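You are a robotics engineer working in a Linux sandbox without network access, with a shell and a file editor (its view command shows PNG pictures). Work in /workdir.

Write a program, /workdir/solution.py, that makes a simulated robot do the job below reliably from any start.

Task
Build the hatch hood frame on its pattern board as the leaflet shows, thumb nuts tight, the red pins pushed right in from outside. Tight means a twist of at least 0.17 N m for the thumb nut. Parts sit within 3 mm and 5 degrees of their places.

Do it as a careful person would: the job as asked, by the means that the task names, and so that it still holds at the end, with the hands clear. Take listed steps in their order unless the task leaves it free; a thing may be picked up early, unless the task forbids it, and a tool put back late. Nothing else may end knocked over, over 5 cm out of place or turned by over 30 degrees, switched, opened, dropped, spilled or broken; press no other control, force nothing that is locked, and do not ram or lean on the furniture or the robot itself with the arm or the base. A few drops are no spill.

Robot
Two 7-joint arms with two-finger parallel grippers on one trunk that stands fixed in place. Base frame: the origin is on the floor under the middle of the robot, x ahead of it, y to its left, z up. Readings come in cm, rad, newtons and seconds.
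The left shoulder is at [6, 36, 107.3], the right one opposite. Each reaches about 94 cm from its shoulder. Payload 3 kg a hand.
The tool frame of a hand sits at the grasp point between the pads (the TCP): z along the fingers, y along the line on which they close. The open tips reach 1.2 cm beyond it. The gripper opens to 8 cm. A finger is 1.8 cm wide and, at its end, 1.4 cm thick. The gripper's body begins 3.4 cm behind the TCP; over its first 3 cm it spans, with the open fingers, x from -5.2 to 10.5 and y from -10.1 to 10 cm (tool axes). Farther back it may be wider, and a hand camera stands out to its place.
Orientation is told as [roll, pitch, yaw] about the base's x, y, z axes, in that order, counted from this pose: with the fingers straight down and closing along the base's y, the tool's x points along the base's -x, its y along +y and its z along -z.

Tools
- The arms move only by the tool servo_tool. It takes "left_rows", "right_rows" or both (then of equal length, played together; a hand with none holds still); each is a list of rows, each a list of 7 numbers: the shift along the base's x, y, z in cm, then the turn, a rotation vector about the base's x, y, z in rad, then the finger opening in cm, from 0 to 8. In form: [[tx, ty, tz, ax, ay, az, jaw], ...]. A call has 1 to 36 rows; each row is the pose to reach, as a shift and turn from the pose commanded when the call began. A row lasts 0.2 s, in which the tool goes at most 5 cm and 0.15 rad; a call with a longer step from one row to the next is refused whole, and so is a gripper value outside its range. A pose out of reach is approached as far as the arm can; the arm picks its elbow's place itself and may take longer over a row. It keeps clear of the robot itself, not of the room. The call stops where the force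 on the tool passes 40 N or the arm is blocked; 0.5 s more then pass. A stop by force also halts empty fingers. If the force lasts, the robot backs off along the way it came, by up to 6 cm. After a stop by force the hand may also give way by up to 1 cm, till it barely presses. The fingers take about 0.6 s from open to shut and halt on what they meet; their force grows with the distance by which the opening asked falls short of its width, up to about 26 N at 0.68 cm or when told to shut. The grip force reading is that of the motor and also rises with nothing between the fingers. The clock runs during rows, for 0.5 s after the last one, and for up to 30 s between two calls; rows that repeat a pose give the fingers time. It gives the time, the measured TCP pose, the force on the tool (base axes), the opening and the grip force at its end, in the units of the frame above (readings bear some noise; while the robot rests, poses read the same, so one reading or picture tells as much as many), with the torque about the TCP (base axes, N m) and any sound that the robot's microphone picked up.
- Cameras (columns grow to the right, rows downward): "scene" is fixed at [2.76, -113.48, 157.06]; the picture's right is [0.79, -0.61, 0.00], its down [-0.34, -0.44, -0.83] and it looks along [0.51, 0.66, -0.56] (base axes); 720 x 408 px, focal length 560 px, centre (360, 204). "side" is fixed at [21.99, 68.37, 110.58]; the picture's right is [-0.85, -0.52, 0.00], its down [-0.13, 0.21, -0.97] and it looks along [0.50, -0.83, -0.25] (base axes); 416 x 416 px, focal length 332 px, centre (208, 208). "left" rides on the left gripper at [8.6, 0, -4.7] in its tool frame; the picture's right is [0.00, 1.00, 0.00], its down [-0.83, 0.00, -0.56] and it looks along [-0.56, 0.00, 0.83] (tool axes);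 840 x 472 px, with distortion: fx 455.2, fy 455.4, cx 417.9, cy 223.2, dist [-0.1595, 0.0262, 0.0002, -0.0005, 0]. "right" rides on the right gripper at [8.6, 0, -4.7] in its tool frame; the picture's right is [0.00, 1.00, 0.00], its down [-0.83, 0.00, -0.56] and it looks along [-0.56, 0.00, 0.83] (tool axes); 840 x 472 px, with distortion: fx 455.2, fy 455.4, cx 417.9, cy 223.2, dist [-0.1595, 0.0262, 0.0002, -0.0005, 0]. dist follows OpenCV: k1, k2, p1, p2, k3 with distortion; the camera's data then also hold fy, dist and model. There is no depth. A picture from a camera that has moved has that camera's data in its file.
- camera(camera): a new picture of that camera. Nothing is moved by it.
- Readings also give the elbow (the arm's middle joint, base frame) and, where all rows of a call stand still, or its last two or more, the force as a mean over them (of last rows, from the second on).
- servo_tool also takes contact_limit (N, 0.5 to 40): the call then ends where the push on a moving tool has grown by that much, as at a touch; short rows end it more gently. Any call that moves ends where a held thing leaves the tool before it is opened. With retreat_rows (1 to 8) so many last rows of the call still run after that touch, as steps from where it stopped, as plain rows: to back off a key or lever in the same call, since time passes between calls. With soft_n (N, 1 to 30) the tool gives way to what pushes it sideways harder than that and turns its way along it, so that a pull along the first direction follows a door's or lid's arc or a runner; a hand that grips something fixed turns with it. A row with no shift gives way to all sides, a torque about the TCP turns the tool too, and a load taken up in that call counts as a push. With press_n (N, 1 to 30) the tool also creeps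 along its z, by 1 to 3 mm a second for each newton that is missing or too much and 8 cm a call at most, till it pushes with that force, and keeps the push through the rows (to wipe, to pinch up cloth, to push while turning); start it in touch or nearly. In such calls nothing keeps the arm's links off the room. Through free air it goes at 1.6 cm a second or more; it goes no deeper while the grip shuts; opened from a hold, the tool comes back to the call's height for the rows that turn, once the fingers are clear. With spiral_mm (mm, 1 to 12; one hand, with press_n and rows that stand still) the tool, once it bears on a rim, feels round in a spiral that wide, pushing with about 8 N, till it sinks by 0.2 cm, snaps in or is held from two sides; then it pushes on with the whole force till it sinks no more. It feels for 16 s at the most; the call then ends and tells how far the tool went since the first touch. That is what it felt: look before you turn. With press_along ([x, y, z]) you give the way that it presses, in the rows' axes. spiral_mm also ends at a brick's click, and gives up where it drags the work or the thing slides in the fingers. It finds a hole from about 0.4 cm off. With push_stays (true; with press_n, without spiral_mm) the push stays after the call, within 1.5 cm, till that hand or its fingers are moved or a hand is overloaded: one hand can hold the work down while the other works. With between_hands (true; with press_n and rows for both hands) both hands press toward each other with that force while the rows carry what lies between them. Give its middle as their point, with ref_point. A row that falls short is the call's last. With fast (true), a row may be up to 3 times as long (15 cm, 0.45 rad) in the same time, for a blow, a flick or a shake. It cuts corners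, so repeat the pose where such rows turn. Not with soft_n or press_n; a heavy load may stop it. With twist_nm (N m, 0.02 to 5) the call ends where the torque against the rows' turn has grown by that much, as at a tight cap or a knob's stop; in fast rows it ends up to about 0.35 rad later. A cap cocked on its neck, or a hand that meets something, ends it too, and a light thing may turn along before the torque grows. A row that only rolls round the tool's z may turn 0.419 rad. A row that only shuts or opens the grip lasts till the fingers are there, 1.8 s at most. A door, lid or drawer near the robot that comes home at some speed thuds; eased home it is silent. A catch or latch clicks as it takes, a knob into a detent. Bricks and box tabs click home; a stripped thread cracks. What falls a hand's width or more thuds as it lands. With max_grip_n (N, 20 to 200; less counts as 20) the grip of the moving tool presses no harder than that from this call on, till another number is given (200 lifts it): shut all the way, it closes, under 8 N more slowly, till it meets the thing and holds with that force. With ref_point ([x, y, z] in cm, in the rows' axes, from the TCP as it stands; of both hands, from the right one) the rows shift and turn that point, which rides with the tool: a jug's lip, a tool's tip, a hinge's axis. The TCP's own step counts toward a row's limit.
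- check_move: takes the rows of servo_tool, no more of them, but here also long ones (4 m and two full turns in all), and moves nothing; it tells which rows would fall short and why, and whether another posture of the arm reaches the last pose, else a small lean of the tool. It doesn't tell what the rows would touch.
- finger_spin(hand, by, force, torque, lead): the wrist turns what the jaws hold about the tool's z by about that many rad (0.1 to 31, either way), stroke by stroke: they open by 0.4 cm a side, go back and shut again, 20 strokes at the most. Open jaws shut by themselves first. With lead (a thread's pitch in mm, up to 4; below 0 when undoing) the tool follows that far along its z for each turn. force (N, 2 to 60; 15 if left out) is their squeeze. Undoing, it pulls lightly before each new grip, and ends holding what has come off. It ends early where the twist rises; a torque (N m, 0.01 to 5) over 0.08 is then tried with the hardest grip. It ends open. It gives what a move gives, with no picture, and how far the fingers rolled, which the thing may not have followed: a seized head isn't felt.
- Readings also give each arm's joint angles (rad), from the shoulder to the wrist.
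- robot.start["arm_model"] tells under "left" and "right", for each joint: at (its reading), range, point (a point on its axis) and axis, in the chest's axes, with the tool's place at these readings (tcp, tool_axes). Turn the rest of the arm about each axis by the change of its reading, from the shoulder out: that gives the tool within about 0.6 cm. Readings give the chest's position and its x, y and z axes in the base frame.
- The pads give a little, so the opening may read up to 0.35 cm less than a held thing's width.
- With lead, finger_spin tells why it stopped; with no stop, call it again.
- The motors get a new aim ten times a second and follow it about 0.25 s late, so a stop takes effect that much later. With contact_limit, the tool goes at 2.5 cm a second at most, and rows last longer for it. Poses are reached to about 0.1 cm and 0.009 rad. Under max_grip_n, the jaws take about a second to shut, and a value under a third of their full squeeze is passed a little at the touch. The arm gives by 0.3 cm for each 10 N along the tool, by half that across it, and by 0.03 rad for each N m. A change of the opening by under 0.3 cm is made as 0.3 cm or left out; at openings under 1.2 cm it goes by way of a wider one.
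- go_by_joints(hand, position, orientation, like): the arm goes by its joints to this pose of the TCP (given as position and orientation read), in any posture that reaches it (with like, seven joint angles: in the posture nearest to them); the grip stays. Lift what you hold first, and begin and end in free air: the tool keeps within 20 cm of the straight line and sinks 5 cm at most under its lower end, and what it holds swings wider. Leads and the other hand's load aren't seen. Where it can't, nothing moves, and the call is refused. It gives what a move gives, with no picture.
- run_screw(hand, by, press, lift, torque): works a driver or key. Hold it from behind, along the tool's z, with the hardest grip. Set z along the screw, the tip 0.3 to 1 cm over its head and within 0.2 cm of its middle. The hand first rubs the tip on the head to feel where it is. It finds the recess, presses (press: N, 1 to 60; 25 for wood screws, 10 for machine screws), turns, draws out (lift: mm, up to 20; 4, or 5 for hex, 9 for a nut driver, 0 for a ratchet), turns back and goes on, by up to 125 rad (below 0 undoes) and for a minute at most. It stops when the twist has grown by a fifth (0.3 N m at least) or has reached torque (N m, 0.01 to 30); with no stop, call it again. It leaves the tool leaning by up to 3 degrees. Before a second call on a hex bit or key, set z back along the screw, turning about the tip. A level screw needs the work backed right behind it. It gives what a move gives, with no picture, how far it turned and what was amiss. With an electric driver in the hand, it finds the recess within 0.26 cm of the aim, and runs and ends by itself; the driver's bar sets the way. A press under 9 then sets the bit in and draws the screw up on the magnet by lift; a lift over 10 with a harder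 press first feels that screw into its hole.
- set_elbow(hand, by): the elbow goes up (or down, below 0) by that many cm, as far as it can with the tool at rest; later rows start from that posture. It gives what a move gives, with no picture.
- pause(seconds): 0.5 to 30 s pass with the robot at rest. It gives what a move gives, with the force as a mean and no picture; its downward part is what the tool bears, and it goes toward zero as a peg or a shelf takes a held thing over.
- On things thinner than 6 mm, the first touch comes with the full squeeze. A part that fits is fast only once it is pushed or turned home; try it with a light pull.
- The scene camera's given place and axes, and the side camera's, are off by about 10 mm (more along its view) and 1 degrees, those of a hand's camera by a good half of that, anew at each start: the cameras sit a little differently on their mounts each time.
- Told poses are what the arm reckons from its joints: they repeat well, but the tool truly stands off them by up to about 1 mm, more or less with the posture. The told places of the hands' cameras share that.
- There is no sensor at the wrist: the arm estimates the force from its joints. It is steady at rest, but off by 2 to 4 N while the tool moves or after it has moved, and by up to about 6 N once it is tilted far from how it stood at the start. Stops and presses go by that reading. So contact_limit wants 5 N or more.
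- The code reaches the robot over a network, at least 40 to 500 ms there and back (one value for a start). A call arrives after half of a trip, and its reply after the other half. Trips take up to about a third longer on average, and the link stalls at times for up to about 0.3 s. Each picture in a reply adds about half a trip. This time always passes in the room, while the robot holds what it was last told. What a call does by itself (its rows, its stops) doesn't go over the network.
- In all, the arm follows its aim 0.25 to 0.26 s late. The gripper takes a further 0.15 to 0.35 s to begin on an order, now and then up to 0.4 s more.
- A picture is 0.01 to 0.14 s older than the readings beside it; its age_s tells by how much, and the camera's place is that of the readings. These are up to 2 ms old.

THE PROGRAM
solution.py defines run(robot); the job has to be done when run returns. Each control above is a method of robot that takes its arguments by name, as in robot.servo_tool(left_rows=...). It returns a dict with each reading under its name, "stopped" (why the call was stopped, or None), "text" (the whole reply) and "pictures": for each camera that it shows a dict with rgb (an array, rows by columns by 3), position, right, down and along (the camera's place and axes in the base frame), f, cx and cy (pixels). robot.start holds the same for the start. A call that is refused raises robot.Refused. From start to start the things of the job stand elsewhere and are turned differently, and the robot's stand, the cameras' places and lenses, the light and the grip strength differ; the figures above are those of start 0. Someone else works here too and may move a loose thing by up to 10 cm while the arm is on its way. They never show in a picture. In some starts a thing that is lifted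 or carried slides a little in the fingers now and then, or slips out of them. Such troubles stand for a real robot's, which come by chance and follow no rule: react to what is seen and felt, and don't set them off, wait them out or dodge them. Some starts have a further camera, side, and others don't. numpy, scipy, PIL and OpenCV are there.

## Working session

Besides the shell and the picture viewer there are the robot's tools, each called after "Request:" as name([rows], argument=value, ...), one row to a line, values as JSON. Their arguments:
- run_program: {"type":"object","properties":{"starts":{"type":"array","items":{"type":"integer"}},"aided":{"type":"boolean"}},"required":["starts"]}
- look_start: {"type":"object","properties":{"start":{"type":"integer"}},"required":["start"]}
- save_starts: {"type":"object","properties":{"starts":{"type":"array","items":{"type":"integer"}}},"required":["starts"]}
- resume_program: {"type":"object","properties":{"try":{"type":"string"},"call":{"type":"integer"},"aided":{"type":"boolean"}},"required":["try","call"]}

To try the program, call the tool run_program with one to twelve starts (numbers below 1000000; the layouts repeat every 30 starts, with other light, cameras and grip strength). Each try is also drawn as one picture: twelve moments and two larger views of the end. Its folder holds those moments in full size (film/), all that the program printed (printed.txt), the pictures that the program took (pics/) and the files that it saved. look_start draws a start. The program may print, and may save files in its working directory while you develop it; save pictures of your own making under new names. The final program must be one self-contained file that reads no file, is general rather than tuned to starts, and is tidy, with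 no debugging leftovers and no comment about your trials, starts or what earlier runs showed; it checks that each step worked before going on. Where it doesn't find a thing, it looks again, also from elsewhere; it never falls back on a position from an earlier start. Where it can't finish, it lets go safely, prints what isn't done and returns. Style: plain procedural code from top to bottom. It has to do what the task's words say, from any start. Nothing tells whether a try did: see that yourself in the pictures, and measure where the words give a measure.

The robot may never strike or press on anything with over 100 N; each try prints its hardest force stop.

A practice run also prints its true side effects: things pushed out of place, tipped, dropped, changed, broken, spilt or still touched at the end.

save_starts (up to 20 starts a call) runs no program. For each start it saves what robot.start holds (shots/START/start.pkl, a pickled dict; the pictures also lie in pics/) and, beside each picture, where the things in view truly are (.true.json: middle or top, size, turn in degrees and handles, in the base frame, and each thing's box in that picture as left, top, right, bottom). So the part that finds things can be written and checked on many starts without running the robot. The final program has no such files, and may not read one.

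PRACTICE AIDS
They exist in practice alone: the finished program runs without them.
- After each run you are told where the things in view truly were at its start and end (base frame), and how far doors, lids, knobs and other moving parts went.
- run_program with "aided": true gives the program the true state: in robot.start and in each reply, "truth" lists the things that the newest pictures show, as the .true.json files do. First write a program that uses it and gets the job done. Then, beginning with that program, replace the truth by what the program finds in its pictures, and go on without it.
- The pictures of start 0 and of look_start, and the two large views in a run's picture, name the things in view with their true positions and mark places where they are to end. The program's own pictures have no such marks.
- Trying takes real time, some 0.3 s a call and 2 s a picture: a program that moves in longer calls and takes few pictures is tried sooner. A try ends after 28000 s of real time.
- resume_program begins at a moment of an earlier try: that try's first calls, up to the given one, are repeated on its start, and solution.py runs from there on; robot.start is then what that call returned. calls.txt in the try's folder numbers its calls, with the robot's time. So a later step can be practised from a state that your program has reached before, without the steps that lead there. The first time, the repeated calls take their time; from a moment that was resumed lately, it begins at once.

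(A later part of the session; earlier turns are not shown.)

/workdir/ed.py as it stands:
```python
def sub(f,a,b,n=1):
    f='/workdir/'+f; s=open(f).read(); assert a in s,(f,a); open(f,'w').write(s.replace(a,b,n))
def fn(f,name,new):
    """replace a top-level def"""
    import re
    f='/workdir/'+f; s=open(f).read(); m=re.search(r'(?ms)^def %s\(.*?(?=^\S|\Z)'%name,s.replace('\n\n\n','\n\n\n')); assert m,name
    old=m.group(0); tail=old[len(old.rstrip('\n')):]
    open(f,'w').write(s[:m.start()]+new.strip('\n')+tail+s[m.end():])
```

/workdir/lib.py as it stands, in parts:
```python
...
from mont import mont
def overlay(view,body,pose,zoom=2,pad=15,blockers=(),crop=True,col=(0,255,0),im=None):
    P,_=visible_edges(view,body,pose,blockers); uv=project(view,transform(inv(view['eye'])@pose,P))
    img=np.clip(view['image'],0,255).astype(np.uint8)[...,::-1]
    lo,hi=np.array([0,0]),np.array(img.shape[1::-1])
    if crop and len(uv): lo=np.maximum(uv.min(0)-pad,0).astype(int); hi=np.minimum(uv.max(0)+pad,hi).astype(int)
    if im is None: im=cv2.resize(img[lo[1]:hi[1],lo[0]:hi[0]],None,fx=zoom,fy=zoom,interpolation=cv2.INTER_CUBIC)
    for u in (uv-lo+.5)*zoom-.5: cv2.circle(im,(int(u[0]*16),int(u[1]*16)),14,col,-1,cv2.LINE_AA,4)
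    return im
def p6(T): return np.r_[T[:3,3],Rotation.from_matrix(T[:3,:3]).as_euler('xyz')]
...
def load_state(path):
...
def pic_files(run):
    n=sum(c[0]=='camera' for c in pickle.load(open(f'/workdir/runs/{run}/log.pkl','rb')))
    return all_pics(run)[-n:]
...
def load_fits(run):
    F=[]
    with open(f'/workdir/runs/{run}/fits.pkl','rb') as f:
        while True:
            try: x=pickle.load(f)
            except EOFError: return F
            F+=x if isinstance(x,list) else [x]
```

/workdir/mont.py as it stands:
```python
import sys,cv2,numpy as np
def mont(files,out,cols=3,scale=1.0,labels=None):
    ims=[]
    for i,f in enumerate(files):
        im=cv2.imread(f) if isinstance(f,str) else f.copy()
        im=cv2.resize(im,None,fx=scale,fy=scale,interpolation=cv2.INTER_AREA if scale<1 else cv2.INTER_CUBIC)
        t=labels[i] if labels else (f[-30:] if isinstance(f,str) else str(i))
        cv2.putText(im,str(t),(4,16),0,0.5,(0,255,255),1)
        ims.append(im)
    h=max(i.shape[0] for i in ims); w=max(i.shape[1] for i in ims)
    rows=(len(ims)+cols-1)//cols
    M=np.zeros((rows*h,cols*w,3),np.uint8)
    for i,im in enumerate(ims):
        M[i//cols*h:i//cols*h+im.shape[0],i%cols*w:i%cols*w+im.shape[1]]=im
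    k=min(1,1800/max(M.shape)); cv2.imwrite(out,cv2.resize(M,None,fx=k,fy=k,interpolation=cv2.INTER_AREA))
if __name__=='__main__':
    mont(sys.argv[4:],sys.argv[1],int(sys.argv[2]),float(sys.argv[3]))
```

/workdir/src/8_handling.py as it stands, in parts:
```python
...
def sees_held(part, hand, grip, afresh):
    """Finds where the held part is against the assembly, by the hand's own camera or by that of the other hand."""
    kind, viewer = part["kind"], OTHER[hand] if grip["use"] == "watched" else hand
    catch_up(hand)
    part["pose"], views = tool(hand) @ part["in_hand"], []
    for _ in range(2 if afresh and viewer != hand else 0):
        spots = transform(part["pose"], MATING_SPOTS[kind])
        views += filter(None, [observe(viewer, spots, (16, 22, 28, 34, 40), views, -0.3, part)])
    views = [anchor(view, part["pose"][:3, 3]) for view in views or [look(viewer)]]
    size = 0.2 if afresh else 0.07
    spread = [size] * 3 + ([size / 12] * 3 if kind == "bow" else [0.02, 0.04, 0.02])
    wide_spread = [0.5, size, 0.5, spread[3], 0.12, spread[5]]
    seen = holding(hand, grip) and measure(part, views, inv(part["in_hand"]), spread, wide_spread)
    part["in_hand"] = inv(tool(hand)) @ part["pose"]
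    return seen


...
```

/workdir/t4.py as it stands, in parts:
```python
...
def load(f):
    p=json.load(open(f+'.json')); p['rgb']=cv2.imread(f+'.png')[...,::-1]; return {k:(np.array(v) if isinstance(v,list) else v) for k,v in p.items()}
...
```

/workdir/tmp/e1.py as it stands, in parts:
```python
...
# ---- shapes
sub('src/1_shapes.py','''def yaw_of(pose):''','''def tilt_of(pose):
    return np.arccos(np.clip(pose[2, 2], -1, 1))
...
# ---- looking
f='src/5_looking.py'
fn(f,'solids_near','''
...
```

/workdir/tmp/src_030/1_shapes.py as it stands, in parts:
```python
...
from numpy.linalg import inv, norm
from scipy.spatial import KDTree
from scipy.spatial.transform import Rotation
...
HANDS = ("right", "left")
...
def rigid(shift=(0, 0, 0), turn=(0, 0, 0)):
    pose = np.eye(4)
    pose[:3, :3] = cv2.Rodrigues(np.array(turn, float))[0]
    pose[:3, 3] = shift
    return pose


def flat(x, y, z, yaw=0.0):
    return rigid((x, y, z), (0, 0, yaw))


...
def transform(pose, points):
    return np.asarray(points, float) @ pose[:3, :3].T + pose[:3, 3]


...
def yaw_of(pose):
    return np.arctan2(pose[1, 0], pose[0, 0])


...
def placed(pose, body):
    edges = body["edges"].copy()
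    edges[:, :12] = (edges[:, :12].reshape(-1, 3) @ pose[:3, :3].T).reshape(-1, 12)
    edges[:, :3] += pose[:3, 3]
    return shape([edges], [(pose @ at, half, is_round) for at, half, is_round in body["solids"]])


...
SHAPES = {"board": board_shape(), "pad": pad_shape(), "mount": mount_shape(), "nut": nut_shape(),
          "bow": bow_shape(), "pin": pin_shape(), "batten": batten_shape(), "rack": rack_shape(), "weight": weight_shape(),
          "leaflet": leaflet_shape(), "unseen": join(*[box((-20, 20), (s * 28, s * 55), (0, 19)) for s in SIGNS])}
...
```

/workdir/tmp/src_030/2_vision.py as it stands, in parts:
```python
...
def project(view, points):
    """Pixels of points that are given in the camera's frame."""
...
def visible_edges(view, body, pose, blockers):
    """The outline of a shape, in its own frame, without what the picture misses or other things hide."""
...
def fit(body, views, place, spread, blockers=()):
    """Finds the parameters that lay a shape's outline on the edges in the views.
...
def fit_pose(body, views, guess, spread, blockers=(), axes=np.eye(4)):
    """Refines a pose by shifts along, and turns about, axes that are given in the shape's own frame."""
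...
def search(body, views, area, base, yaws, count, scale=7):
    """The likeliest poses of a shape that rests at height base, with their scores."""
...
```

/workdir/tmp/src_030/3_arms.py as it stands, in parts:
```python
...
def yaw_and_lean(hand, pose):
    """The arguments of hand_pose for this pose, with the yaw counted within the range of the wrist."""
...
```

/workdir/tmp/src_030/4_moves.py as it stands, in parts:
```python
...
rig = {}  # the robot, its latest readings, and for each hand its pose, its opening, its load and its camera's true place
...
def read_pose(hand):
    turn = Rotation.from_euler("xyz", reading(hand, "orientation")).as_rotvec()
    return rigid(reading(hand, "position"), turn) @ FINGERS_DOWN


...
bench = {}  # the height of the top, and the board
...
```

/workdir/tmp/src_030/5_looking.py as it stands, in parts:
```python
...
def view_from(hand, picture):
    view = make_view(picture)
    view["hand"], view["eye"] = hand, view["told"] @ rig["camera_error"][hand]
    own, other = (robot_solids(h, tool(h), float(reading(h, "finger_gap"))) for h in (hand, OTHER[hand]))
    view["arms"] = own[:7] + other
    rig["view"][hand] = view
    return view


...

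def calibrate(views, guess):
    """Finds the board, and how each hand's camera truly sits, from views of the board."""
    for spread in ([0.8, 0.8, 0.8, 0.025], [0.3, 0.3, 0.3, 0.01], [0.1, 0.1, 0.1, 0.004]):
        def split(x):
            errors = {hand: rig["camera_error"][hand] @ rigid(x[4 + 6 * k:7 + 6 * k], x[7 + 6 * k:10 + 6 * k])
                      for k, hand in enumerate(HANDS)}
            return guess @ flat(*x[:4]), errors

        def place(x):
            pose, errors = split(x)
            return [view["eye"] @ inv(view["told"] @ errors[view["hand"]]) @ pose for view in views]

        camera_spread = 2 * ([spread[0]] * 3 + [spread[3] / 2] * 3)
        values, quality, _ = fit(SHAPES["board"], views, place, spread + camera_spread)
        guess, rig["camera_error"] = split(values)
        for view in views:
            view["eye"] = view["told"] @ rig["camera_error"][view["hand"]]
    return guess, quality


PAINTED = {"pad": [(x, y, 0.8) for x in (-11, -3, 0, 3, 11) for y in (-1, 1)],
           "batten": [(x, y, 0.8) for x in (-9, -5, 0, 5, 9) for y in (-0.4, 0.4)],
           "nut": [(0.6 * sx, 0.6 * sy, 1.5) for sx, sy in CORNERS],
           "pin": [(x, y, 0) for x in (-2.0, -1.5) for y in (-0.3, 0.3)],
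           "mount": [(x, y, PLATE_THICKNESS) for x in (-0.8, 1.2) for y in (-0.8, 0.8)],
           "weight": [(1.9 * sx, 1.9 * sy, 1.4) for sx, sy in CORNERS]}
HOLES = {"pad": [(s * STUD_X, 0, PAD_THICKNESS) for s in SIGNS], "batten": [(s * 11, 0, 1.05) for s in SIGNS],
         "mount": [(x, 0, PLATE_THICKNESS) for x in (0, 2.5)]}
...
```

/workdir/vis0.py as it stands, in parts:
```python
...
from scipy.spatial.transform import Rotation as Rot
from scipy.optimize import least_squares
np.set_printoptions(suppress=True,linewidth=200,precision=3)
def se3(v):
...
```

```bash
cd /workdir && export OMP_NUM_THREADS=1 OPENBLAS_NUM_THREADS=1 && python - <<'E'
import pickle
L=pickle.load(open('runs/030_start36/log.pkl','rb'))
for t in L[0][2]['truth']: print(t)
E
for r in runs/030_*; do echo $r; grep -h "calibrate\| rack" $r/notes.txt; grep anchor $r/notes.txt | awk '{print}' | sed -n '1p;20p;40p;80p;120p' | cut -c1-120; done
```

```text
{'name': 'teak pad', 'centre': [70.3, 9.9, 75.0], 'size': [3.6, 26.4, 2.0], 'yaw': -90.0, 'tilt': 0, 'foot_top_z': [74.0, 76.0]}
{'name': 'teak pad', 'centre': [76.5, 18.6, 75.0], 'size': [3.6, 26.4, 2.0], 'yaw': -85.0, 'tilt': 0, 'foot_top_z': [74.0, 76.0]}
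{'name': 'deck mount', 'centre': [66.9, -53.1, 75.6], 'size': [2.8, 8.2, 3.3], 'yaw': 159.0, 'tilt': 0, 'foot_top_z': [74.0, 77.3]}
{'name': 'quick pin', 'centre': [58.4, -16.5, 74.7], 'size': [1.5, 1.5, 5.1], 'yaw': 178.0, 'tilt': 90, 'foot_top_z': [74.0, 75.5]}
{'name': 'deck mount', 'centre': [57.6, -53.3, 75.6], 'size': [2.8, 8.2, 3.3], 'yaw': 9.0, 'tilt': 0, 'foot_top_z': [74.0, 77.3]}
{'name': 'quick pin', 'centre': [54.4, -16.8, 74.7], 'size': [1.5, 1.5, 5.1], 'yaw': -179.0, 'tilt': 90, 'foot_top_z': [74.0, 75.5]}
{'name': 'deck mount', 'centre': [77.3, -51.6, 75.6], 'size': [2.8, 8.2, 3.3], 'yaw': -108.0, 'tilt': 0, 'foot_top_z': [74.0, 77.3]}
{'name': 'quick pin', 'centre': [57.8, -27.1, 74.7], 'size': [1.5, 1.5, 5.1], 'yaw': 153.0, 'tilt': 90, 'foot_top_z': [74.0, 75.5]}
{'name': 'deck mount', 'centre': [90.8, -50.0, 75.6], 'size': [2.8, 8.2, 3.3], 'yaw': 93.0, 'tilt': 0, 'foot_top_z': [74.0, 77.3]}
{'name': 'quick pin', 'centre': [58.2, -36.7, 74.7], 'size': [1.5, 1.5, 5.1], 'yaw': -164.0, 'tilt': 90, 'foot_top_z': [74.0, 75.5]}
{'name': 'hood bow', 'centre': [74.0, 32.1, 83.6], 'size': [28.8, 2.8, 17.6], 'yaw': 0.0, 'tilt': 0, 'foot_top_z': [74.8, 92.4]}
{'name': 'hood bow', 'centre': [74.0, 24.9, 83.6], 'size': [28.8, 2.8, 17.6], 'yaw': 0.0, 'tilt': 0, 'foot_top_z': [74.8, 92.4]}
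{'name': 'roof batten', 'centre': [76.0, -32.4, 74.5], 'size': [2.0, 25.6, 1.1], 'yaw': -90.0, 'tilt': 0, 'foot_top_z': [74.0, 75.1]}
{'name': 'roof batten', 'centre': [74.5, -38.8, 74.5], 'size': [2.0, 25.6, 1.1], 'yaw': 89.0, 'tilt': 0, 'foot_top_z': [74.0, 75.1]}
{'name': 'roof batten', 'centre': [70.7, -45.8, 74.5], 'size': [2.0, 25.6, 1.1], 'yaw': -91.0, 'tilt': 0, 'foot_top_z': [74.0, 75.1]}
{'name': 'thumb nut', 'centre': [58.7, 16.0, 75.0], 'size': [2.4, 2.4, 2.0], 'yaw': 161.0, 'tilt': 0, 'foot_top_z': [74.0, 76.0]}
runs/030_start27
  28     85 p13 calibrate 0.625
  32     99 p15 rack 0.42 [73.998 28.486 73.898  0.     0.     0.008]
  61    193 p27 anchor right 0.786 155 [-0.048 -0.155 -0.046] [-0.002  0.001 -0.001]
 173    501 p58 anchor right 0.881 129 [-0.031 -0.283 -0.046] [-0.003  0.002  0.002]
 448   1290 p96 anchor right 0.744 372 [-0.129 -0.244 -0.004] [-0.    -0.001  0.003]
1150   3611 p248 anchor right 0.483 639 [ 0.134 -0.082  0.042] [-0.002 -0.006  0.001]
1344   4172 p305 anchor right 0.68 434 [-0.082 -0.159  0.022] [-0.001 -0.005  0.002]
runs/030_start28
  28     79 p13 calibrate 0.718
  32     91 p15 rack 0.42 [73.954 28.43  74.023  0.     0.     0.004]
  62    185 p27 anchor right 0.818 193 [-0.079  0.045  0.   ] [-0.001  0.001 -0.   ]
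 141    348 p51 anchor right 0.721 207 [-0.063 -0.021 -0.036] [-0.002  0.003 -0.002]
 445   1024 p78 anchor left 0.59 700 [-0.041 -0.019  0.004] [-0.001  0.     0.001]
 847   2076 p145 anchor right 0.5 498 [-0.049  0.072  0.041] [-0.     0.004 -0.   ]
runs/030_start29
  28     74 p13 calibrate 0.75
  32     85 p15 rack 0.444 [73.933 28.444 73.89   0.     0.     0.003]
  63    175 p27 anchor right 0.784 141 [0.011 0.025 0.068] [-0.001  0.     0.   ]
 162    395 p54 anchor right 0.903 231 [ 0.1   -0.05  -0.002] [ 0.001 -0.001 -0.001]
 451    979 p80 anchor left 0.677 494 [0.072 0.007 0.004] [-0.001  0.004 -0.001]
 838   2082 p150 anchor left 0.659 700 [ 0.057 -0.099 -0.002] [-0.001  0.002  0.   ]
 999   2480 p199 anchor left 0.63 700 [ 0.006 -0.087 -0.02 ] [-0.001  0.002  0.   ]
runs/030_start30
  29     72 p13 calibrate 0.645
  33     85 p15 rack 0.429 [74.095 23.427 74.124  0.     0.    -0.   ]
  78    232 p32 anchor right 0.738 132 [-0.251  0.021 -0.014] [-0.003  0.    -0.001]
 154    396 p56 anchor right 0.838 159 [ 0.067 -0.06  -0.051] [-0.001  0.005  0.   ]
 422   1011 p94 anchor right 0.779 320 [ 0.021  0.008 -0.058] [-0.     0.004 -0.   ]
 865   2396 p170 anchor right 0.653 700 [-0.095 -0.247 -0.17 ] [ 0.001  0.    -0.001]
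runs/030_start31
  28     73 p13 calibrate 0.729
  32     84 p15 rack 0.471 [73.918 28.412 73.924  0.     0.     0.002]
  63    173 p27 anchor right 0.74 96 [-0.034  0.018  0.026] [-0.003  0.001  0.002]
 154    361 p53 anchor right 0.786 214 [ 0.017 -0.122 -0.02 ] [-0.001  0.004 -0.   ]
 377    793 p79 anchor right 0.68 700 [ 0.049 -0.057  0.043] [0.    0.005 0.003]
 755   1639 p133 anchor left 0.53 534 [ 0.128 -0.101  0.095] [-0.002  0.003 -0.001]
runs/030_start32
  28     79 p13 calibrate 0.705
  32     92 p15 rack 0.421 [73.985 28.483 74.068  0.     0.     0.007]
  61    179 p27 anchor right 0.762 119 [-0.109 -0.067 -0.037] [-0.    -0.    -0.001]
runs/030_start33
  30     79 p13 calibrate 0.706
  34     93 p15 rack 0.496 [74.028 23.384 74.086  0.     0.    -0.005]
  96    295 p42 anchor right 0.735 126 [0.002 0.062 0.012] [-0.001  0.001  0.001]
 174    466 p66 anchor right 0.857 183 [ 0.03   0.155 -0.02 ] [-0.002  0.004 -0.001]
runs/030_start34
  28     77 p13 calibrate 0.722
  32     90 p15 rack 0.505 [73.923 28.388 74.007  0.     0.    -0.006]
  61    177 p27 anchor right 0.777 146 [ 0.018  0.066 -0.05 ] [ 0.     0.001 -0.001]
 150    374 p53 anchor right 0.816 140 [ 0.07   0.194 -0.002] [-0.002  0.002 -0.001]
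 370    832 p79 anchor right 0.591 559 [-0.031  0.115  0.061] [-0.001  0.001 -0.002]
 758   1751 p133 anchor left 0.619 668 [-0.159 -0.04  -0.003] [ 0.002 -0.001  0.003]
runs/030_start35
  28     74 p13 calibrate 0.665
  32     86 p15 rack 0.484 [73.996 28.577 74.064  0.     0.     0.001]
  62    173 p27 anchor right 0.878 216 [-0.187 -0.011 -0.077] [-0.004  0.    -0.   ]
 162    382 p54 anchor right 0.856 187 [-0.191 -0.115 -0.037] [-0.001 -0.002 -0.   ]
 456    976 p83 anchor left 0.648 281 [-0.004 -0.018 -0.   ] [ 0.002 -0.003  0.002]
 848   1958 p148 anchor right 0.573 580 [-0.087 -0.188 -0.112] [ 0.003 -0.002  0.001]
runs/030_start36
  28     84 p13 calibrate 0.725
  32     98 p15 rack 0.413 [73.898 28.421 73.918  0.     0.    -0.013]
  87    280 p39 anchor right 0.886 113 [ 0.015  0.111 -0.046] [ 0.002 -0.     0.   ]
 207    614 p75 anchor right 0.803 181 [ 0.105  0.297 -0.023] [ 0.001  0.001 -0.003]
 283    770 p101 anchor right 0.596 138 [-0.233  1.335 -0.081] [ 0.    -0.001 -0.   ]
runs/030_start37
  28     76 p13 calibrate 0.59
  32     88 p15 rack 0.485 [73.962 28.414 74.1    0.     0.    -0.004]
  63    177 p27 anchor right 0.85 184 [-0.022  0.048 -0.005] [ 0.003  0.002 -0.001]
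 209    550 p63 anchor right 0.877 150 [ 0.06   0.192 -0.119] [ 0.001  0.002 -0.003]
 437   1015 p91 anchor right 0.646 700 [-0.02   0.088 -0.013] [-0.     0.002 -0.002]
 879   2161 p156 anchor right 0.518 439 [ 0.118  0.038 -0.051] [ 0.004  0.001 -0.002]
1069   2546 p210 anchor right 0.65 472 [ 0.029 -0.055 -0.02 ] [0.006 0.004 0.002]
runs/030_start38
  30     69 p13 calibrate 0.68
  34     82 p15 rack 0.353 [73.94  23.645 73.889  0.     0.     0.015]
 113    320 p48 anchor right 0.762 116 [-0.06   0.008  0.025] [-0.003 -0.001 -0.001]
 191    462 p71 anchor left 0.673 631 [ 0.177 -0.109  0.073] [-0.008  0.001  0.003]
```

```bash
cd /workdir && export OMP_NUM_THREADS=1 OPENBLAS_NUM_THREADS=1 && cat >> lib.py <<'E'
def replay_views(run,upto=10**9,frm=0):
    """all camera views of a run, rebuilt from its log"""
    from PIL import Image
    L=pickle.load(open(f'/workdir/runs/{run}/log.pkl','rb')); files=pic_files(run)
    rig['readings']=dict(L[0][2]); rig.setdefault('camera_error',dict.fromkeys(HANDS,np.eye(4))); rig.setdefault('view',{}); V=[]; n=0
    for i,(name,kw,r) in enumerate(L[1:upto+1],1):
        if isinstance(r,str): continue
        rig['readings'].update(r)
        if name=='camera':
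            n+=1
            if i<frm: continue
            h=kw['camera']; rig['pose']={k:read_pose(k) for k in HANDS}
            v=view_from(h,{**r['pictures'][h],'rgb':np.array(Image.open(files[n-1]).convert('RGB'))}); v['pic']=n; v['call']=i; v['toolpose']=read_pose(h); v['truth']=r.get('truth'); V.append(v)
    return V
E
cat > t48.py <<'E'
from lib import *
import sys,time
for run in sys.argv[1:]:
    s=pickle.load(open(f'runs/{run}/s0.pkl','rb')); load_state(run+'/s0'); err0=dict(rig['camera_error']); b0=bench['board']
    V=replay_views(run,s[3])[2:]
    out=[p6(b0)[[0,1,2,5]]]
    rig['camera_error']=dict(err0); t=time.time()
    b,q=calibrate(V[:23],b0); out.append(p6(b)[[0,1,2,5]])
    print(run,len(V),*out,'%.2f'%q,'%.0fs'%(time.time()-t))
    for h in HANDS: print('     ',h,p6(err0[h]),p6(rig['camera_error'][h]))
E
python t48.py $(cd runs; ls -d 030_*)
```

```text
030_start27 23 [ 75.833 -10.972  75.098   0.01 ] [ 75.86  -11.048  75.283   0.   ] 0.64 6s
      right [-0.528 -0.334 -0.689 -0.011  0.007 -0.005] [-0.391 -0.051 -0.94  -0.005  0.003  0.004]
      left [-0.073 -0.556 -0.427 -0.004  0.004 -0.002] [ 0.138 -0.404 -0.492 -0.003 -0.004  0.004]
030_start28 23 [ 75.778 -11.035  75.223   0.004] [ 75.782 -11.052  75.228   0.001] 0.72 7s
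      right [-0.386 -0.161 -0.603 -0.009  0.004  0.002] [-0.352 -0.165 -0.605 -0.008  0.003  0.005]
      left [-0.176 -0.24   0.572  0.006  0.003 -0.003] [-0.122 -0.215  0.581  0.006  0.002 -0.   ]
030_start29 23 [ 75.779 -11.011  75.09    0.002] [ 75.782 -11.026  75.117  -0.   ] 0.74 7s
      right [ 0.182  0.086 -0.106  0.005  0.008 -0.005] [ 0.212  0.104 -0.129  0.005  0.007 -0.003]
      left [ 0.379 -0.414 -0.41  -0.004  0.001  0.006] [ 0.363 -0.403 -0.41  -0.004  0.002  0.007]
030_start30 23 [ 75.861 -15.927  75.324  -0.003] [ 75.777 -16.02   75.189   0.   ] 0.67 6s
      right [-0.572  0.182 -1.252 -0.009  0.006 -0.002] [-0.631 -0.019 -1.271 -0.012  0.008 -0.004]
      left [-0.379  0.382  0.713 -0.006 -0.002  0.001] [-0.516  0.305  0.837 -0.005 -0.001 -0.002]
030_start31 23 [ 75.777 -11.035  75.124   0.002] [ 75.783 -11.028  75.187   0.   ] 0.73 6s
      right [ 0.305 -0.099  0.596  0.014 -0.002 -0.001] [ 0.323 -0.027  0.554  0.015 -0.003 -0.   ]
      left [ 0.257 -0.214  0.193  0.004 -0.002  0.004] [ 0.317 -0.178  0.151  0.004 -0.004  0.005]
030_start32 23 [ 75.851 -10.97   75.268   0.007] [ 75.88  -11.002  75.221  -0.   ] 0.72 5s
      right [-0.326  0.288  0.272 -0.009  0.008 -0.011] [-0.24   0.249  0.321 -0.01   0.004 -0.006]
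      left [-0.201  0.006  1.985  0.008  0.007 -0.008] [ 0.003 -0.137  2.093  0.002  0.001 -0.004]
030_start33 38 [ 75.766 -16.028  75.286  -0.007] [ 75.787 -16.013  75.207  -0.001] 0.71 7s
      right [ 0.048  0.096 -0.965 -0.003 -0.002  0.   ] [-0.086 -0.008 -0.888 -0.006  0.002 -0.003]
      left [-0.126  0.049 -1.06   0.001  0.005  0.009] [-0.213 -0.008 -0.978  0.001  0.009  0.004]
030_start34 23 [ 75.756 -10.982  75.207  -0.005] [ 75.747 -10.949  75.195  -0.   ] 0.73 6s
      right [-0.497 -0.608 -0.544 -0.009 -0.006  0.008] [-0.56  -0.622 -0.521 -0.01  -0.004  0.004]
      left [ 0.185  0.011 -0.476 -0.005 -0.008  0.005] [ 0.163 -0.061 -0.462 -0.006 -0.005  0.002]
030_start35 23 [ 75.813 -10.975  75.264  -0.001] [ 75.816 -10.983  75.25   -0.001] 0.69 7s
      right [-0.098  0.009 -1.042  0.002 -0.001 -0.012] [-0.089  0.021 -1.054  0.003 -0.001 -0.012]
      left [ 0.645 -0.154  0.553  0.01  -0.008  0.001] [ 0.655 -0.179  0.579  0.009 -0.009  0.   ]
030_start36 35 [ 75.722 -11.059  75.118  -0.012] [ 75.721 -10.999  75.134  -0.002] 0.70 6s
      right [ 0.059 -0.104 -0.781 -0.004 -0.005  0.003] [-0.041 -0.083 -0.756 -0.004 -0.002 -0.005]
      left [ 0.468 -0.49  -0.333 -0.009 -0.013  0.003] [ 0.347 -0.578 -0.336 -0.012 -0.007 -0.006]
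030_start37 23 [ 75.77  -10.814  75.3    -0.006] [ 75.796 -11.046  75.21    0.   ] 0.63 5s
      right [ 0.03   0.623  0.025 -0.006 -0.022  0.007] [-0.339  0.469  0.101 -0.01  -0.019  0.003]
      left [ 0.191  0.001  0.562  0.001 -0.003  0.006] [ 0.085 -0.118  0.709 -0.002 -0.     0.002]
030_start38 39 [ 75.893 -15.893  75.089   0.014] [ 75.932 -15.97   75.217   0.   ] 0.68 7s
      right [-0.285 -0.06   0.185 -0.006  0.002 -0.02 ] [-0.138  0.025  0.075 -0.006 -0.005 -0.009]
      left [ 0.177  0.039  0.395 -0.     0.011 -0.009] [ 0.376  0.157  0.332 -0.002  0.004  0.003]
```

```bash
cd /workdir && export OMP_NUM_THREADS=1 OPENBLAS_NUM_THREADS=1 && cat > t49.py <<'E'
from lib import *
import sys,time
from PIL import Image
for run in sys.argv[1:]:
    s=pickle.load(open(f'runs/{run}/s0.pkl','rb')); load_state(run+'/s0'); err0=dict(rig['camera_error']); b0=bench['board']
    V=replay_views(run,s[3])[2:]
    rig['camera_error']=dict(err0)
    b,q=calibrate(V[:23],b0); err=rig['camera_error']; files=pic_files(run)
    R=[]
    for f in [f for f in load_fits(run) if f['kind']=='assembly'][::3]:
        v=f['views'][0]; v['image']=np.array(Image.open(files[v['pic']-1]).convert('RGB')); v['eye']=v['told']@err[v['hand']]
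        M=b@inv(b0); body=placed(M,{'edges':f['body']['edges'].astype(float),'solids':f['body']['solids']}); about=f['pivot'][:3,3]
        seen,quality,count=fit_pose(body,[v],np.eye(4),[0.12]*3+[0.004]*3,f['blockers'],rigid(about))
        R.append(np.r_[transform(seen,about)-about,quality,transform(f['result'][0],about)-about,f['result'][1],count,v['pic']])
    R=np.array(R); print(run,len(R),'new rms',np.sqrt((R[:,:3]**2).mean(0)),'max',np.abs(R[:,:3]).max(0),'q %.3f'%R[:,3].mean(),'| old rms',np.sqrt((R[:,4:7]**2).mean(0)),'max',np.abs(R[:,4:7]).max(0),'q %.3f'%R[:,7].mean())
    for r in R:
        if r[3]<r[7]-0.08 or np.abs(r[:3]).max()>0.3: print('    ',r)
E
python t49.py $(cd runs; ls -d 030_*)
```

```text
030_start27 42 new rms [0.08  0.118 0.06 ] max [0.203 0.247 0.13 ] q 0.635 | old rms [0.182 0.139 0.058] max [0.455 0.315 0.126] q 0.598
     [ -0.091   0.043  -0.003   0.723   0.029  -0.066  -0.019   0.843 134.     36.   ]
     [ -0.136  -0.112   0.09    0.645   0.034  -0.022  -0.066   0.742 234.     64.   ]
030_start28 34 new rms [0.044 0.066 0.041] max [0.099 0.135 0.134] q 0.634 | old rms [0.068 0.084 0.04 ] max [0.204 0.177 0.118] q 0.635
030_start29 42 new rms [0.042 0.054 0.03 ] max [0.088 0.107 0.11 ] q 0.667 | old rms [0.047 0.088 0.035] max [0.124 0.136 0.121] q 0.668
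030_start30 37 new rms [0.063 0.052 0.043] max [0.138 0.137 0.079] q 0.590 | old rms [0.166 0.129 0.117] max [0.363 0.323 0.217] q 0.588
030_start31 36 new rms [0.044 0.052 0.041] max [0.094 0.117 0.157] q 0.661 | old rms [0.057 0.058 0.048] max [0.121 0.133 0.147] q 0.661
030_start32 2 new rms [0.049 0.017 0.022] max [0.069 0.024 0.023] q 0.865 | old rms [0.108 0.067 0.035] max [0.109 0.067 0.037] q 0.820
030_start33 9 new rms [0.061 0.042 0.032] max [0.102 0.097 0.046] q 0.770 | old rms [0.068 0.094 0.016] max [0.176 0.189 0.028] q 0.783
030_start34 38 new rms [0.049 0.07  0.044] max [0.094 0.207 0.157] q 0.658 | old rms [0.08  0.08  0.049] max [0.218 0.184 0.192] q 0.659
030_start35 34 new rms [0.096 0.077 0.051] max [0.215 0.192 0.094] q 0.658 | old rms [0.098 0.079 0.067] max [0.218 0.203 0.121] q 0.659
030_start36 23 new rms [0.08  0.06  0.048] max [0.194 0.091 0.139] q 0.788 | old rms [0.168 1.38  0.076] max [0.304 2.822 0.132] q 0.606
030_start37 41 new rms [0.133 0.236 0.071] max [0.272 0.5   0.203] q 0.602 | old rms [0.175 0.111 0.083] max [0.459 0.235 0.175] q 0.594
     [ -0.017   0.201  -0.051   0.559  -0.022   0.048  -0.005   0.85  195.     27.   ]
     [  0.028   0.5    -0.06    0.831   0.018  -0.021  -0.085   0.842 133.     30.   ]
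     [ -0.014   0.425  -0.038   0.882  -0.117  -0.187  -0.001   0.872 170.     71.   ]
     [ -0.003  -0.064  -0.091   0.544   0.068  -0.101  -0.036   0.893 151.     77.   ]
     [  0.006  -0.051  -0.101   0.413   0.11   -0.072  -0.055   0.812 237.     80.   ]
     [ -0.073   0.48   -0.042   0.614   0.103  -0.032  -0.016   0.62  700.     88.   ]
     [ -0.089   0.054  -0.044   0.3     0.048  -0.079  -0.057   0.722 348.    102.   ]
     [  0.177   0.33   -0.066   0.597  -0.008  -0.07   -0.044   0.592 700.    105.   ]
     [ -0.189   0.341   0.083   0.515  -0.454  -0.075  -0.084   0.216 441.    170.   ]
     [ -0.203   0.308   0.026   0.441  -0.112  -0.096  -0.148   0.187 579.    173.   ]
     [ -0.222   0.335   0.079   0.482  -0.268  -0.051  -0.091   0.203 392.    176.   ]
     [ -0.245   0.337   0.1     0.487  -0.305  -0.031  -0.086   0.219 385.    179.   ]
     [ -0.2     0.329   0.087   0.461  -0.445  -0.074  -0.085   0.222 424.    182.   ]
     [ -0.22    0.329   0.076   0.489  -0.459  -0.072  -0.105   0.2   409.    190.   ]
     [ -0.212   0.338   0.023   0.437  -0.387  -0.068  -0.152   0.191 585.    193.   ]
     [  0.055   0.458  -0.005   0.647   0.023  -0.065  -0.024   0.645 463.    208.   ]
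     [  0.049   0.46   -0.034   0.593   0.022  -0.041  -0.076   0.607 528.    211.   ]
030_start38 11 new rms [0.036 0.054 0.056] max [0.06  0.122 0.108] q 0.730 | old rms [0.165 0.157 0.046] max [0.209 0.251 0.087] q 0.713
```

```bash
cd /workdir && export OMP_NUM_THREADS=1 OPENBLAS_NUM_THREADS=1 && cat > t50.py <<'E'
from lib import *
import sys,time
for run in sys.argv[1:]:
    s=pickle.load(open(f'runs/{run}/s0.pkl','rb')); load_state(run+'/s0'); err0=dict(rig['camera_error']); b=bench['board']
    V=replay_views(run,s[3])[2:]
    rig['camera_error']=dict(err0)
    for it in range(3):
        b,q=calibrate(V[:23],b); print(run,p6(b),'%.3f'%q,*[p6(rig['camera_error'][h]) for h in HANDS])
    for v in V[:23]:
        about=b[:3,3]
        seen,quality,count=fit_pose(placed(b,SHAPES['board']),[v],np.eye(4),[0.15]*3+[0.002]*3,[],rigid(about))
        print(v['pic'],v['hand'],v['toolpose'][:3,3],'yaw %.2f'%yaw_and_lean(v['hand'],v['toolpose'])[0],transform(seen,about)-about,'%.2f'%quality,count)
E
python t50.py 030_start37 030_start27
```

```text
030_start37 [ 75.796 -11.046  75.21    0.      0.      0.   ] 0.630 [-0.339  0.469  0.101 -0.01  -0.019  0.003] [ 0.085 -0.118  0.709 -0.002 -0.     0.002]
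030_start37 [ 75.803 -11.04   75.223   0.      0.      0.   ] 0.629 [-0.354  0.516  0.156 -0.009 -0.017  0.003] [ 0.084 -0.106  0.702 -0.002  0.     0.002]
030_start37 [ 75.803 -11.041  75.225   0.      0.      0.   ] 0.629 [-0.378  0.524  0.173 -0.008 -0.016  0.003] [ 0.084 -0.105  0.701 -0.002  0.     0.002]
3 right [ 70.72 -14.   104.18] yaw 0.00 [-0.022  0.071 -0.144] 0.77 700
4 right [ 75.41 -14.08  85.82] yaw 3.14 [-0.039  0.489 -0.046] 0.78 543
5 right [ 61.52 -15.12  84.17] yaw 0.40 [ 0.067  0.051 -0.027] 0.64 700
6 right [ 71.95 -18.53  86.87] yaw 1.96 [ 0.187  0.411 -0.079] 0.81 700
7 right [66.89 -7.62 86.84] yaw -1.18 [-0.29   0.138 -0.14 ] 0.81 616
8 right [ 67.09 -16.99  86.79] yaw 0.78 [ 0.178  0.137 -0.137] 0.77 700
9 left [67.23 -6.   86.82] yaw 0.00 [-0.014  0.017 -0.025] 0.78 700
10 left [71.53 -8.04 86.78] yaw -3.15 [-0.003 -0.011 -0.007] 0.82 525
11 left [70.86 -1.37 86.84] yaw -1.57 [-0.011 -0.031 -0.028] 0.79 670
12 left [ 66.02 -11.87  86.83] yaw 0.79 [ 0.003  0.02  -0.018] 0.77 700
13 left [63.28  0.63 84.12] yaw -0.79 [0.016 0.023 0.059] 0.69 700
14 left [ 64.98  29.36 102.38] yaw -0.39 [ 0.042 -0.104 -0.103] 0.75 546
15 left [ 72.96  29.25 102.33] yaw -0.40 [-0.008 -0.125 -0.111] 0.79 571
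16 left [76.87 13.28 90.23] yaw -0.39 [ 0.009 -0.047 -0.03 ] 0.75 617
17 left [72.66 11.69 91.11] yaw -0.39 [-0.006 -0.052 -0.027] 0.78 572
18 left [58.67 15.84 91.03] yaw -0.39 [-0.    -0.012  0.004] 0.83 318
19 left [57.61 -2.21 91.12] yaw -0.39 [ 0.003  0.003 -0.012] 0.83 432
20 right [ 58.46 -19.31  91.11] yaw 0.40 [ 0.081  0.051 -0.077] 0.78 437
21 right [ 58.27 -34.78  91.05] yaw 0.00 [ 0.002 -0.021 -0.033] 0.77 321
22 right [ 59.13 -50.78  91.1 ] yaw 0.00 [ 0.048  0.009 -0.016] 0.72 137
23 right [ 74.12 -50.83  90.22] yaw -0.00 [ 0.015 -0.009  0.014] 0.79 108
24 right [ 84.17 -44.95  90.21] yaw -0.00 [ 0.009 -0.001 -0.015] 0.79 84
25 right [ 78.25 -35.86  91.08] yaw 0.00 [-0.012  0.022 -0.003] 0.72 395
030_start27 [ 75.86  -11.048  75.283   0.      0.      0.   ] 0.642 [-0.391 -0.051 -0.94  -0.005  0.003  0.004] [ 0.138 -0.404 -0.492 -0.003 -0.004  0.004]
030_start27 [ 75.862 -11.036  75.251   0.      0.     -0.   ] 0.642 [-0.379 -0.106 -0.903 -0.006  0.003  0.004] [ 0.141 -0.434 -0.463 -0.004 -0.004  0.005]
030_start27 [ 75.862 -11.036  75.25    0.      0.     -0.   ] 0.642 [-0.38  -0.108 -0.9   -0.006  0.003  0.004] [ 0.141 -0.435 -0.461 -0.004 -0.004  0.005]
3 right [ 70.72 -13.95 104.25] yaw -0.00 [-0.006 -0.114 -0.04 ] 0.78 700
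4 right [ 76.44 -14.98  84.97] yaw 3.14 [-0.11  -0.213  0.002] 0.76 623
5 right [ 62.69 -15.94  83.33] yaw 0.39 [-0.038  0.061  0.056] 0.63 700
6 right [ 73.02 -19.32  86.04] yaw 1.97 [-0.12  -0.101 -0.04 ] 0.82 700
7 right [68.05 -8.44 86.07] yaw -1.18 [ 0.021 -0.109  0.1  ] 0.81 619
8 right [ 68.14 -17.74  86.05] yaw 0.79 [-0.015 -0.027 -0.006] 0.80 700
9 left [68.32 -6.88 86.08] yaw -0.00 [ 0.022  0.049 -0.032] 0.76 700
10 left [71.84 -7.05 86.03] yaw -2.36 [-0.101  0.047 -0.053] 0.79 616
11 left [69.87  0.14 85.08] yaw -1.18 [-0.012 -0.001 -0.029] 0.68 700
12 left [ 67.11 -12.85  86.03] yaw 0.79 [ 0.01   0.128 -0.003] 0.70 700
13 left [68.04 -4.02 86.03] yaw -0.79 [-0.008  0.004 -0.083] 0.77 700
14 left [ 64.42  29.08 102.2 ] yaw -0.39 [ 0.023 -0.103 -0.088] 0.67 620
15 left [ 72.43  29.11 102.12] yaw -0.39 [-0.02  -0.09  -0.135] 0.70 668
16 left [76.54 13.1  90.08] yaw -0.39 [-0.011  0.078  0.082] 0.70 700
17 left [72.42 11.48 90.92] yaw -0.39 [-0.004 -0.003 -0.006] 0.73 611
18 left [58.37 15.36 90.91] yaw -0.39 [-0.028  0.034  0.069] 0.79 325
19 left [57.48 -2.66 90.86] yaw -0.39 [ 0.028  0.028 -0.031] 0.80 415
20 right [ 58.6  -19.05  90.87] yaw -0.00 [ 0.002 -0.022  0.028] 0.81 609
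21 right [ 58.68 -35.13  90.9 ] yaw -0.00 [-0.037 -0.078  0.051] 0.79 358
22 right [ 59.89 -51.08  90.91] yaw -0.00 [-0.067 -0.012 -0.003] 0.74 209
23 right [ 74.81 -50.84  90.02] yaw -0.00 [-0.085  0.042 -0.024] 0.75 144
24 right [ 81.33 -44.82  95.  ] yaw 0.01 [-0.109 -0.011 -0.007] 0.76 294
25 right [ 78.75 -35.9   90.89] yaw 0.00 [-0.09  -0.101  0.07 ] 0.75 443
```

```bash
cd /workdir && export OMP_NUM_THREADS=1 OPENBLAS_NUM_THREADS=1 && python - <<'E'
from ed import *
fn('src/5_looking.py','calibrate','''
def calibrate(views, guess):
    """Finds the board, and how each hand's camera truly sits: first from where each view has the board, then from all its edges at once."""
    def split(x):
        return guess @ flat(*x[:4]), {hand: rig["camera_error"][hand] @ rigid(*x[4 + 6 * k:10 + 6 * k].reshape(2, 3))
                                      for k, hand in enumerate(HANDS)}

    def in_cameras(x):
        board, errors = split(x)
        return [inv(view["told"] @ errors[view["hand"]]) @ board for view in views]

    def misses(x):
        return np.concatenate([x / spread] + [weight * (project(view, transform(pose, points)) - pixels).ravel()
                                              for view, pose, (weight, points, pixels) in zip(views, in_cameras(x), sightings)])

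    spread, sightings = np.array([1, 1, 1, 0.03] + 2 * [1, 1, 1, 0.015, 0.015, 0.015]), []
    for view in views:
        pose, quality, _ = fit_pose(SHAPES["board"], [view], guess, [0.7, 0.7, 0.7, 0.01, 0.01, 0.015])
        points = visible_edges(view, SHAPES["board"], pose, ())[0][::20]
        sightings.append((quality ** 2, points, project(view, transform(inv(view["eye"]) @ pose, points))))
    guess, rig["camera_error"] = split(least_squares(misses, 0 * spread, x_scale=spread, loss="soft_l1").x)
    values, quality, _ = fit(SHAPES["board"], views, lambda x: [view["eye"] @ pose for view, pose in zip(views, in_cameras(x))], spread / 12)
    guess, rig["camera_error"] = split(values)
    for view in views:
        view["eye"] = view["told"] @ rig["camera_error"][view["hand"]]
    return guess, quality
''')
sub('src/1_shapes.py','from scipy.spatial import KDTree','from scipy.optimize import least_squares\nfrom scipy.spatial import KDTree')
E
cat > t50.py <<'E'
from lib import *
import sys,time
for run in sys.argv[1:]:
    s=pickle.load(open(f'runs/{run}/s0.pkl','rb')); load_state(run+'/s0'); rig['camera_error']=dict.fromkeys(HANDS,np.eye(4))
    V=replay_views(run,s[3])[2:]; view=V[0]; y=-14
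    _, pose = max(((score, pose) for height in (72, 73.5, 75, 76.5, 78) for pose, score in
                       search(SHAPES["board"], [view], ((60, 95), (y - 26, y + 26)), height, np.arange(-0.3, 0.31, 0.02), 1, 3)),key=lambda entry: entry[0])
    pose, quality, _ = fit_pose(SHAPES["board"], [view], pose, [0.5, 0.5, 0.8, 0.015, 0.015, 0.02]); b=flat(*pose[:3, 3], yaw_of(pose))
    print(run,'rough',p6(b)[[0,1,2,5]])
    for n in (11,23):
        t=time.time(); b,q=calibrate(V[:n],b); print('   ',p6(b)[[0,1,2,5]],'%.3f'%q,*[p6(rig['camera_error'][h]) for h in HANDS],'%.0fs'%(time.time()-t))
    R=[]
    for v in V[:23]:
        about=b[:3,3]
        seen,quality,count=fit_pose(placed(b,SHAPES['board']),[v],np.eye(4),[0.15]*3+[0.002]*3,[],rigid(about)); R.append(transform(seen,about)-about)
    R=np.array(R); print('    rms',np.sqrt((R**2).mean(0)),'max',np.abs(R).max(0))
    pickle.dump((b,rig['camera_error']),open(f'tmp/cal_{run}.pkl','wb'))
E
python t50.py $(cd runs; ls -d 030_*)
```

```text
030_start27 rough [ 75.988 -10.91   74.282   0.003]
    [ 75.839 -10.983  75.165   0.008] 0.619 [-0.489 -0.257 -0.755 -0.009  0.006 -0.004] [-0.061 -0.497 -0.482 -0.003  0.004 -0.   ] 3s
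    [ 75.817 -11.114  75.167  -0.001] 0.642 [-0.349 -0.254 -0.871 -0.009  0.     0.005] [ 0.06  -0.428 -0.392 -0.003 -0.004  0.005] 4s
    rms [0.055 0.076 0.06 ] max [0.131 0.163 0.164]
030_start28 rough [ 75.806 -10.872  74.506   0.005]
    [ 75.779 -11.041  75.228   0.003] 0.718 [-0.371 -0.157 -0.606 -0.008  0.004  0.004] [-0.148 -0.241  0.574  0.005  0.002 -0.002] 3s
    [ 75.781 -11.052  75.223   0.001] 0.722 [-0.349 -0.167 -0.602 -0.008  0.003  0.005] [-0.124 -0.227  0.589  0.006  0.002 -0.   ] 4s
    rms [0.025 0.04  0.04 ] max [0.063 0.116 0.101]
030_start29 rough [ 75.88  -11.596  74.989  -0.007]
    [ 75.779 -11.01   75.086   0.002] 0.741 [ 0.176  0.078 -0.101  0.004  0.008 -0.005] [ 0.377 -0.416 -0.409 -0.004  0.001  0.006] 3s
    [ 75.782 -11.027  75.119  -0.   ] 0.739 [ 0.214  0.104 -0.131  0.005  0.007 -0.003] [ 0.366 -0.398 -0.412 -0.004  0.002  0.007] 4s
    rms [0.023 0.054 0.046] max [0.078 0.134 0.116]
030_start30 rough [ 75.683 -15.758  73.756  -0.005]
    [ 75.864 -15.924  75.32   -0.002] 0.638 [-0.614  0.157 -1.244 -0.01   0.008 -0.002] [-0.379  0.39   0.715 -0.005 -0.002  0.001] 3s
    [ 75.775 -16.026  75.199  -0.   ] 0.669 [-0.62  -0.018 -1.282 -0.012  0.007 -0.004] [-0.515  0.334  0.83  -0.004 -0.001 -0.002] 4s
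    rms [0.058 0.073 0.063] max [0.218 0.251 0.161]
030_start31 rough [ 76.214 -11.313  75.874   0.001]
    [ 75.783 -11.036  75.136   0.   ] 0.728 [ 0.335 -0.083  0.59   0.014 -0.003 -0.   ] [ 0.302 -0.205  0.197  0.004 -0.004  0.006] 2s
    [ 75.783 -11.031  75.18    0.   ] 0.727 [ 0.34  -0.041  0.558  0.015 -0.004 -0.   ] [ 0.315 -0.186  0.158  0.004 -0.004  0.005] 4s
    rms [0.024 0.044 0.034] max [0.075 0.115 0.106]
030_start32 rough [ 75.244 -10.961  75.309  -0.007]
    [ 75.847 -10.966  75.248   0.008] 0.699 [-0.343  0.278  0.284 -0.009  0.009 -0.012] [-0.198 -0.069  2.019  0.005  0.007 -0.009] 2s
    [ 75.874 -11.     75.21    0.   ] 0.715 [-0.245  0.247  0.329 -0.009  0.005 -0.006] [-0.004 -0.182  2.072  0.002  0.001 -0.004] 3s
    rms [0.05  0.038 0.049] max [0.139 0.105 0.122]
030_start33 rough [ 75.745 -15.962  74.192  -0.004]
    [ 75.767 -16.018  75.299  -0.005] 0.700 [ 0.025  0.083 -0.969 -0.005 -0.001 -0.   ] [-0.136  0.059 -1.076  0.002  0.005  0.007] 2s
    [ 75.784 -16.012  75.224  -0.001] 0.702 [-0.062  0.027 -0.911 -0.005  0.001 -0.003] [-0.216  0.019 -0.996  0.002  0.009  0.004] 3s
    rms [0.031 0.042 0.052] max [0.079 0.112 0.139]
030_start34 rough [ 76.132 -10.242  74.767   0.004]
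    [ 75.753 -10.968  75.206  -0.002] 0.718 [-0.537 -0.601 -0.543 -0.009 -0.004  0.006] [ 0.124 -0.008 -0.489 -0.005 -0.006  0.002] 2s
    [ 75.75  -10.953  75.205  -0.   ] 0.727 [-0.552 -0.614 -0.529 -0.009 -0.004  0.004] [ 0.148 -0.044 -0.475 -0.005 -0.004  0.002] 3s
    rms [0.039 0.054 0.044] max [0.096 0.131 0.12 ]
030_start35 rough [ 76.262 -10.901  74.167  -0.011]
    [ 75.762 -11.058  75.197  -0.001] 0.661 [-0.064 -0.091 -1.103  0.001 -0.003 -0.012] [ 0.492 -0.245  0.566  0.008 -0.005  0.003] 2s
    [ 75.816 -10.987  75.251  -0.001] 0.682 [-0.07   0.012 -1.058  0.003 -0.002 -0.012] [ 0.644 -0.191  0.582  0.008 -0.008  0.001] 3s
    rms [0.046 0.047 0.051] max [0.133 0.146 0.122]
030_start36 rough [ 75.857 -10.924  74.329  -0.006]
    [ 75.722 -11.059  75.113  -0.012] 0.717 [ 0.056 -0.106 -0.777 -0.004 -0.005  0.003] [ 0.47  -0.507 -0.328 -0.01  -0.013  0.003] 2s
    [ 75.725 -11.001  75.168  -0.002] 0.703 [-0.033 -0.055 -0.787 -0.003 -0.002 -0.005] [ 0.349 -0.54  -0.369 -0.011 -0.007 -0.006] 3s
    rms [0.039 0.047 0.058] max [0.123 0.12  0.139]
030_start37 rough [74.915 -9.999 75.042  0.007]
    [ 75.782 -10.86   75.324  -0.004] 0.576 [ 0.005  0.731  0.03  -0.004 -0.022  0.005] [ 0.184 -0.039  0.634 -0.002 -0.003  0.005] 2s
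    [ 75.75  -10.778  75.135  -0.   ] 0.622 [-0.064  0.486  0.176 -0.008 -0.019  0.002] [ 0.352 -0.241  0.774 -0.001 -0.001  0.003] 4s
    rms [0.088 0.128 0.06 ] max [0.256 0.52  0.109]
030_start38 rough [ 75.659 -15.646  75.141  -0.007]
    [ 75.89  -15.9    75.106   0.012] 0.678 [-0.268 -0.043  0.166 -0.006  0.002 -0.019] [ 0.197  0.057  0.383  0.     0.01  -0.008] 2s
    [ 75.909 -15.964  75.208   0.   ] 0.670 [-0.125  0.023  0.078 -0.005 -0.005 -0.009] [ 0.359  0.127  0.331 -0.002  0.005  0.003] 4s
    rms [0.056 0.047 0.052] max [0.212 0.122 0.131]
```

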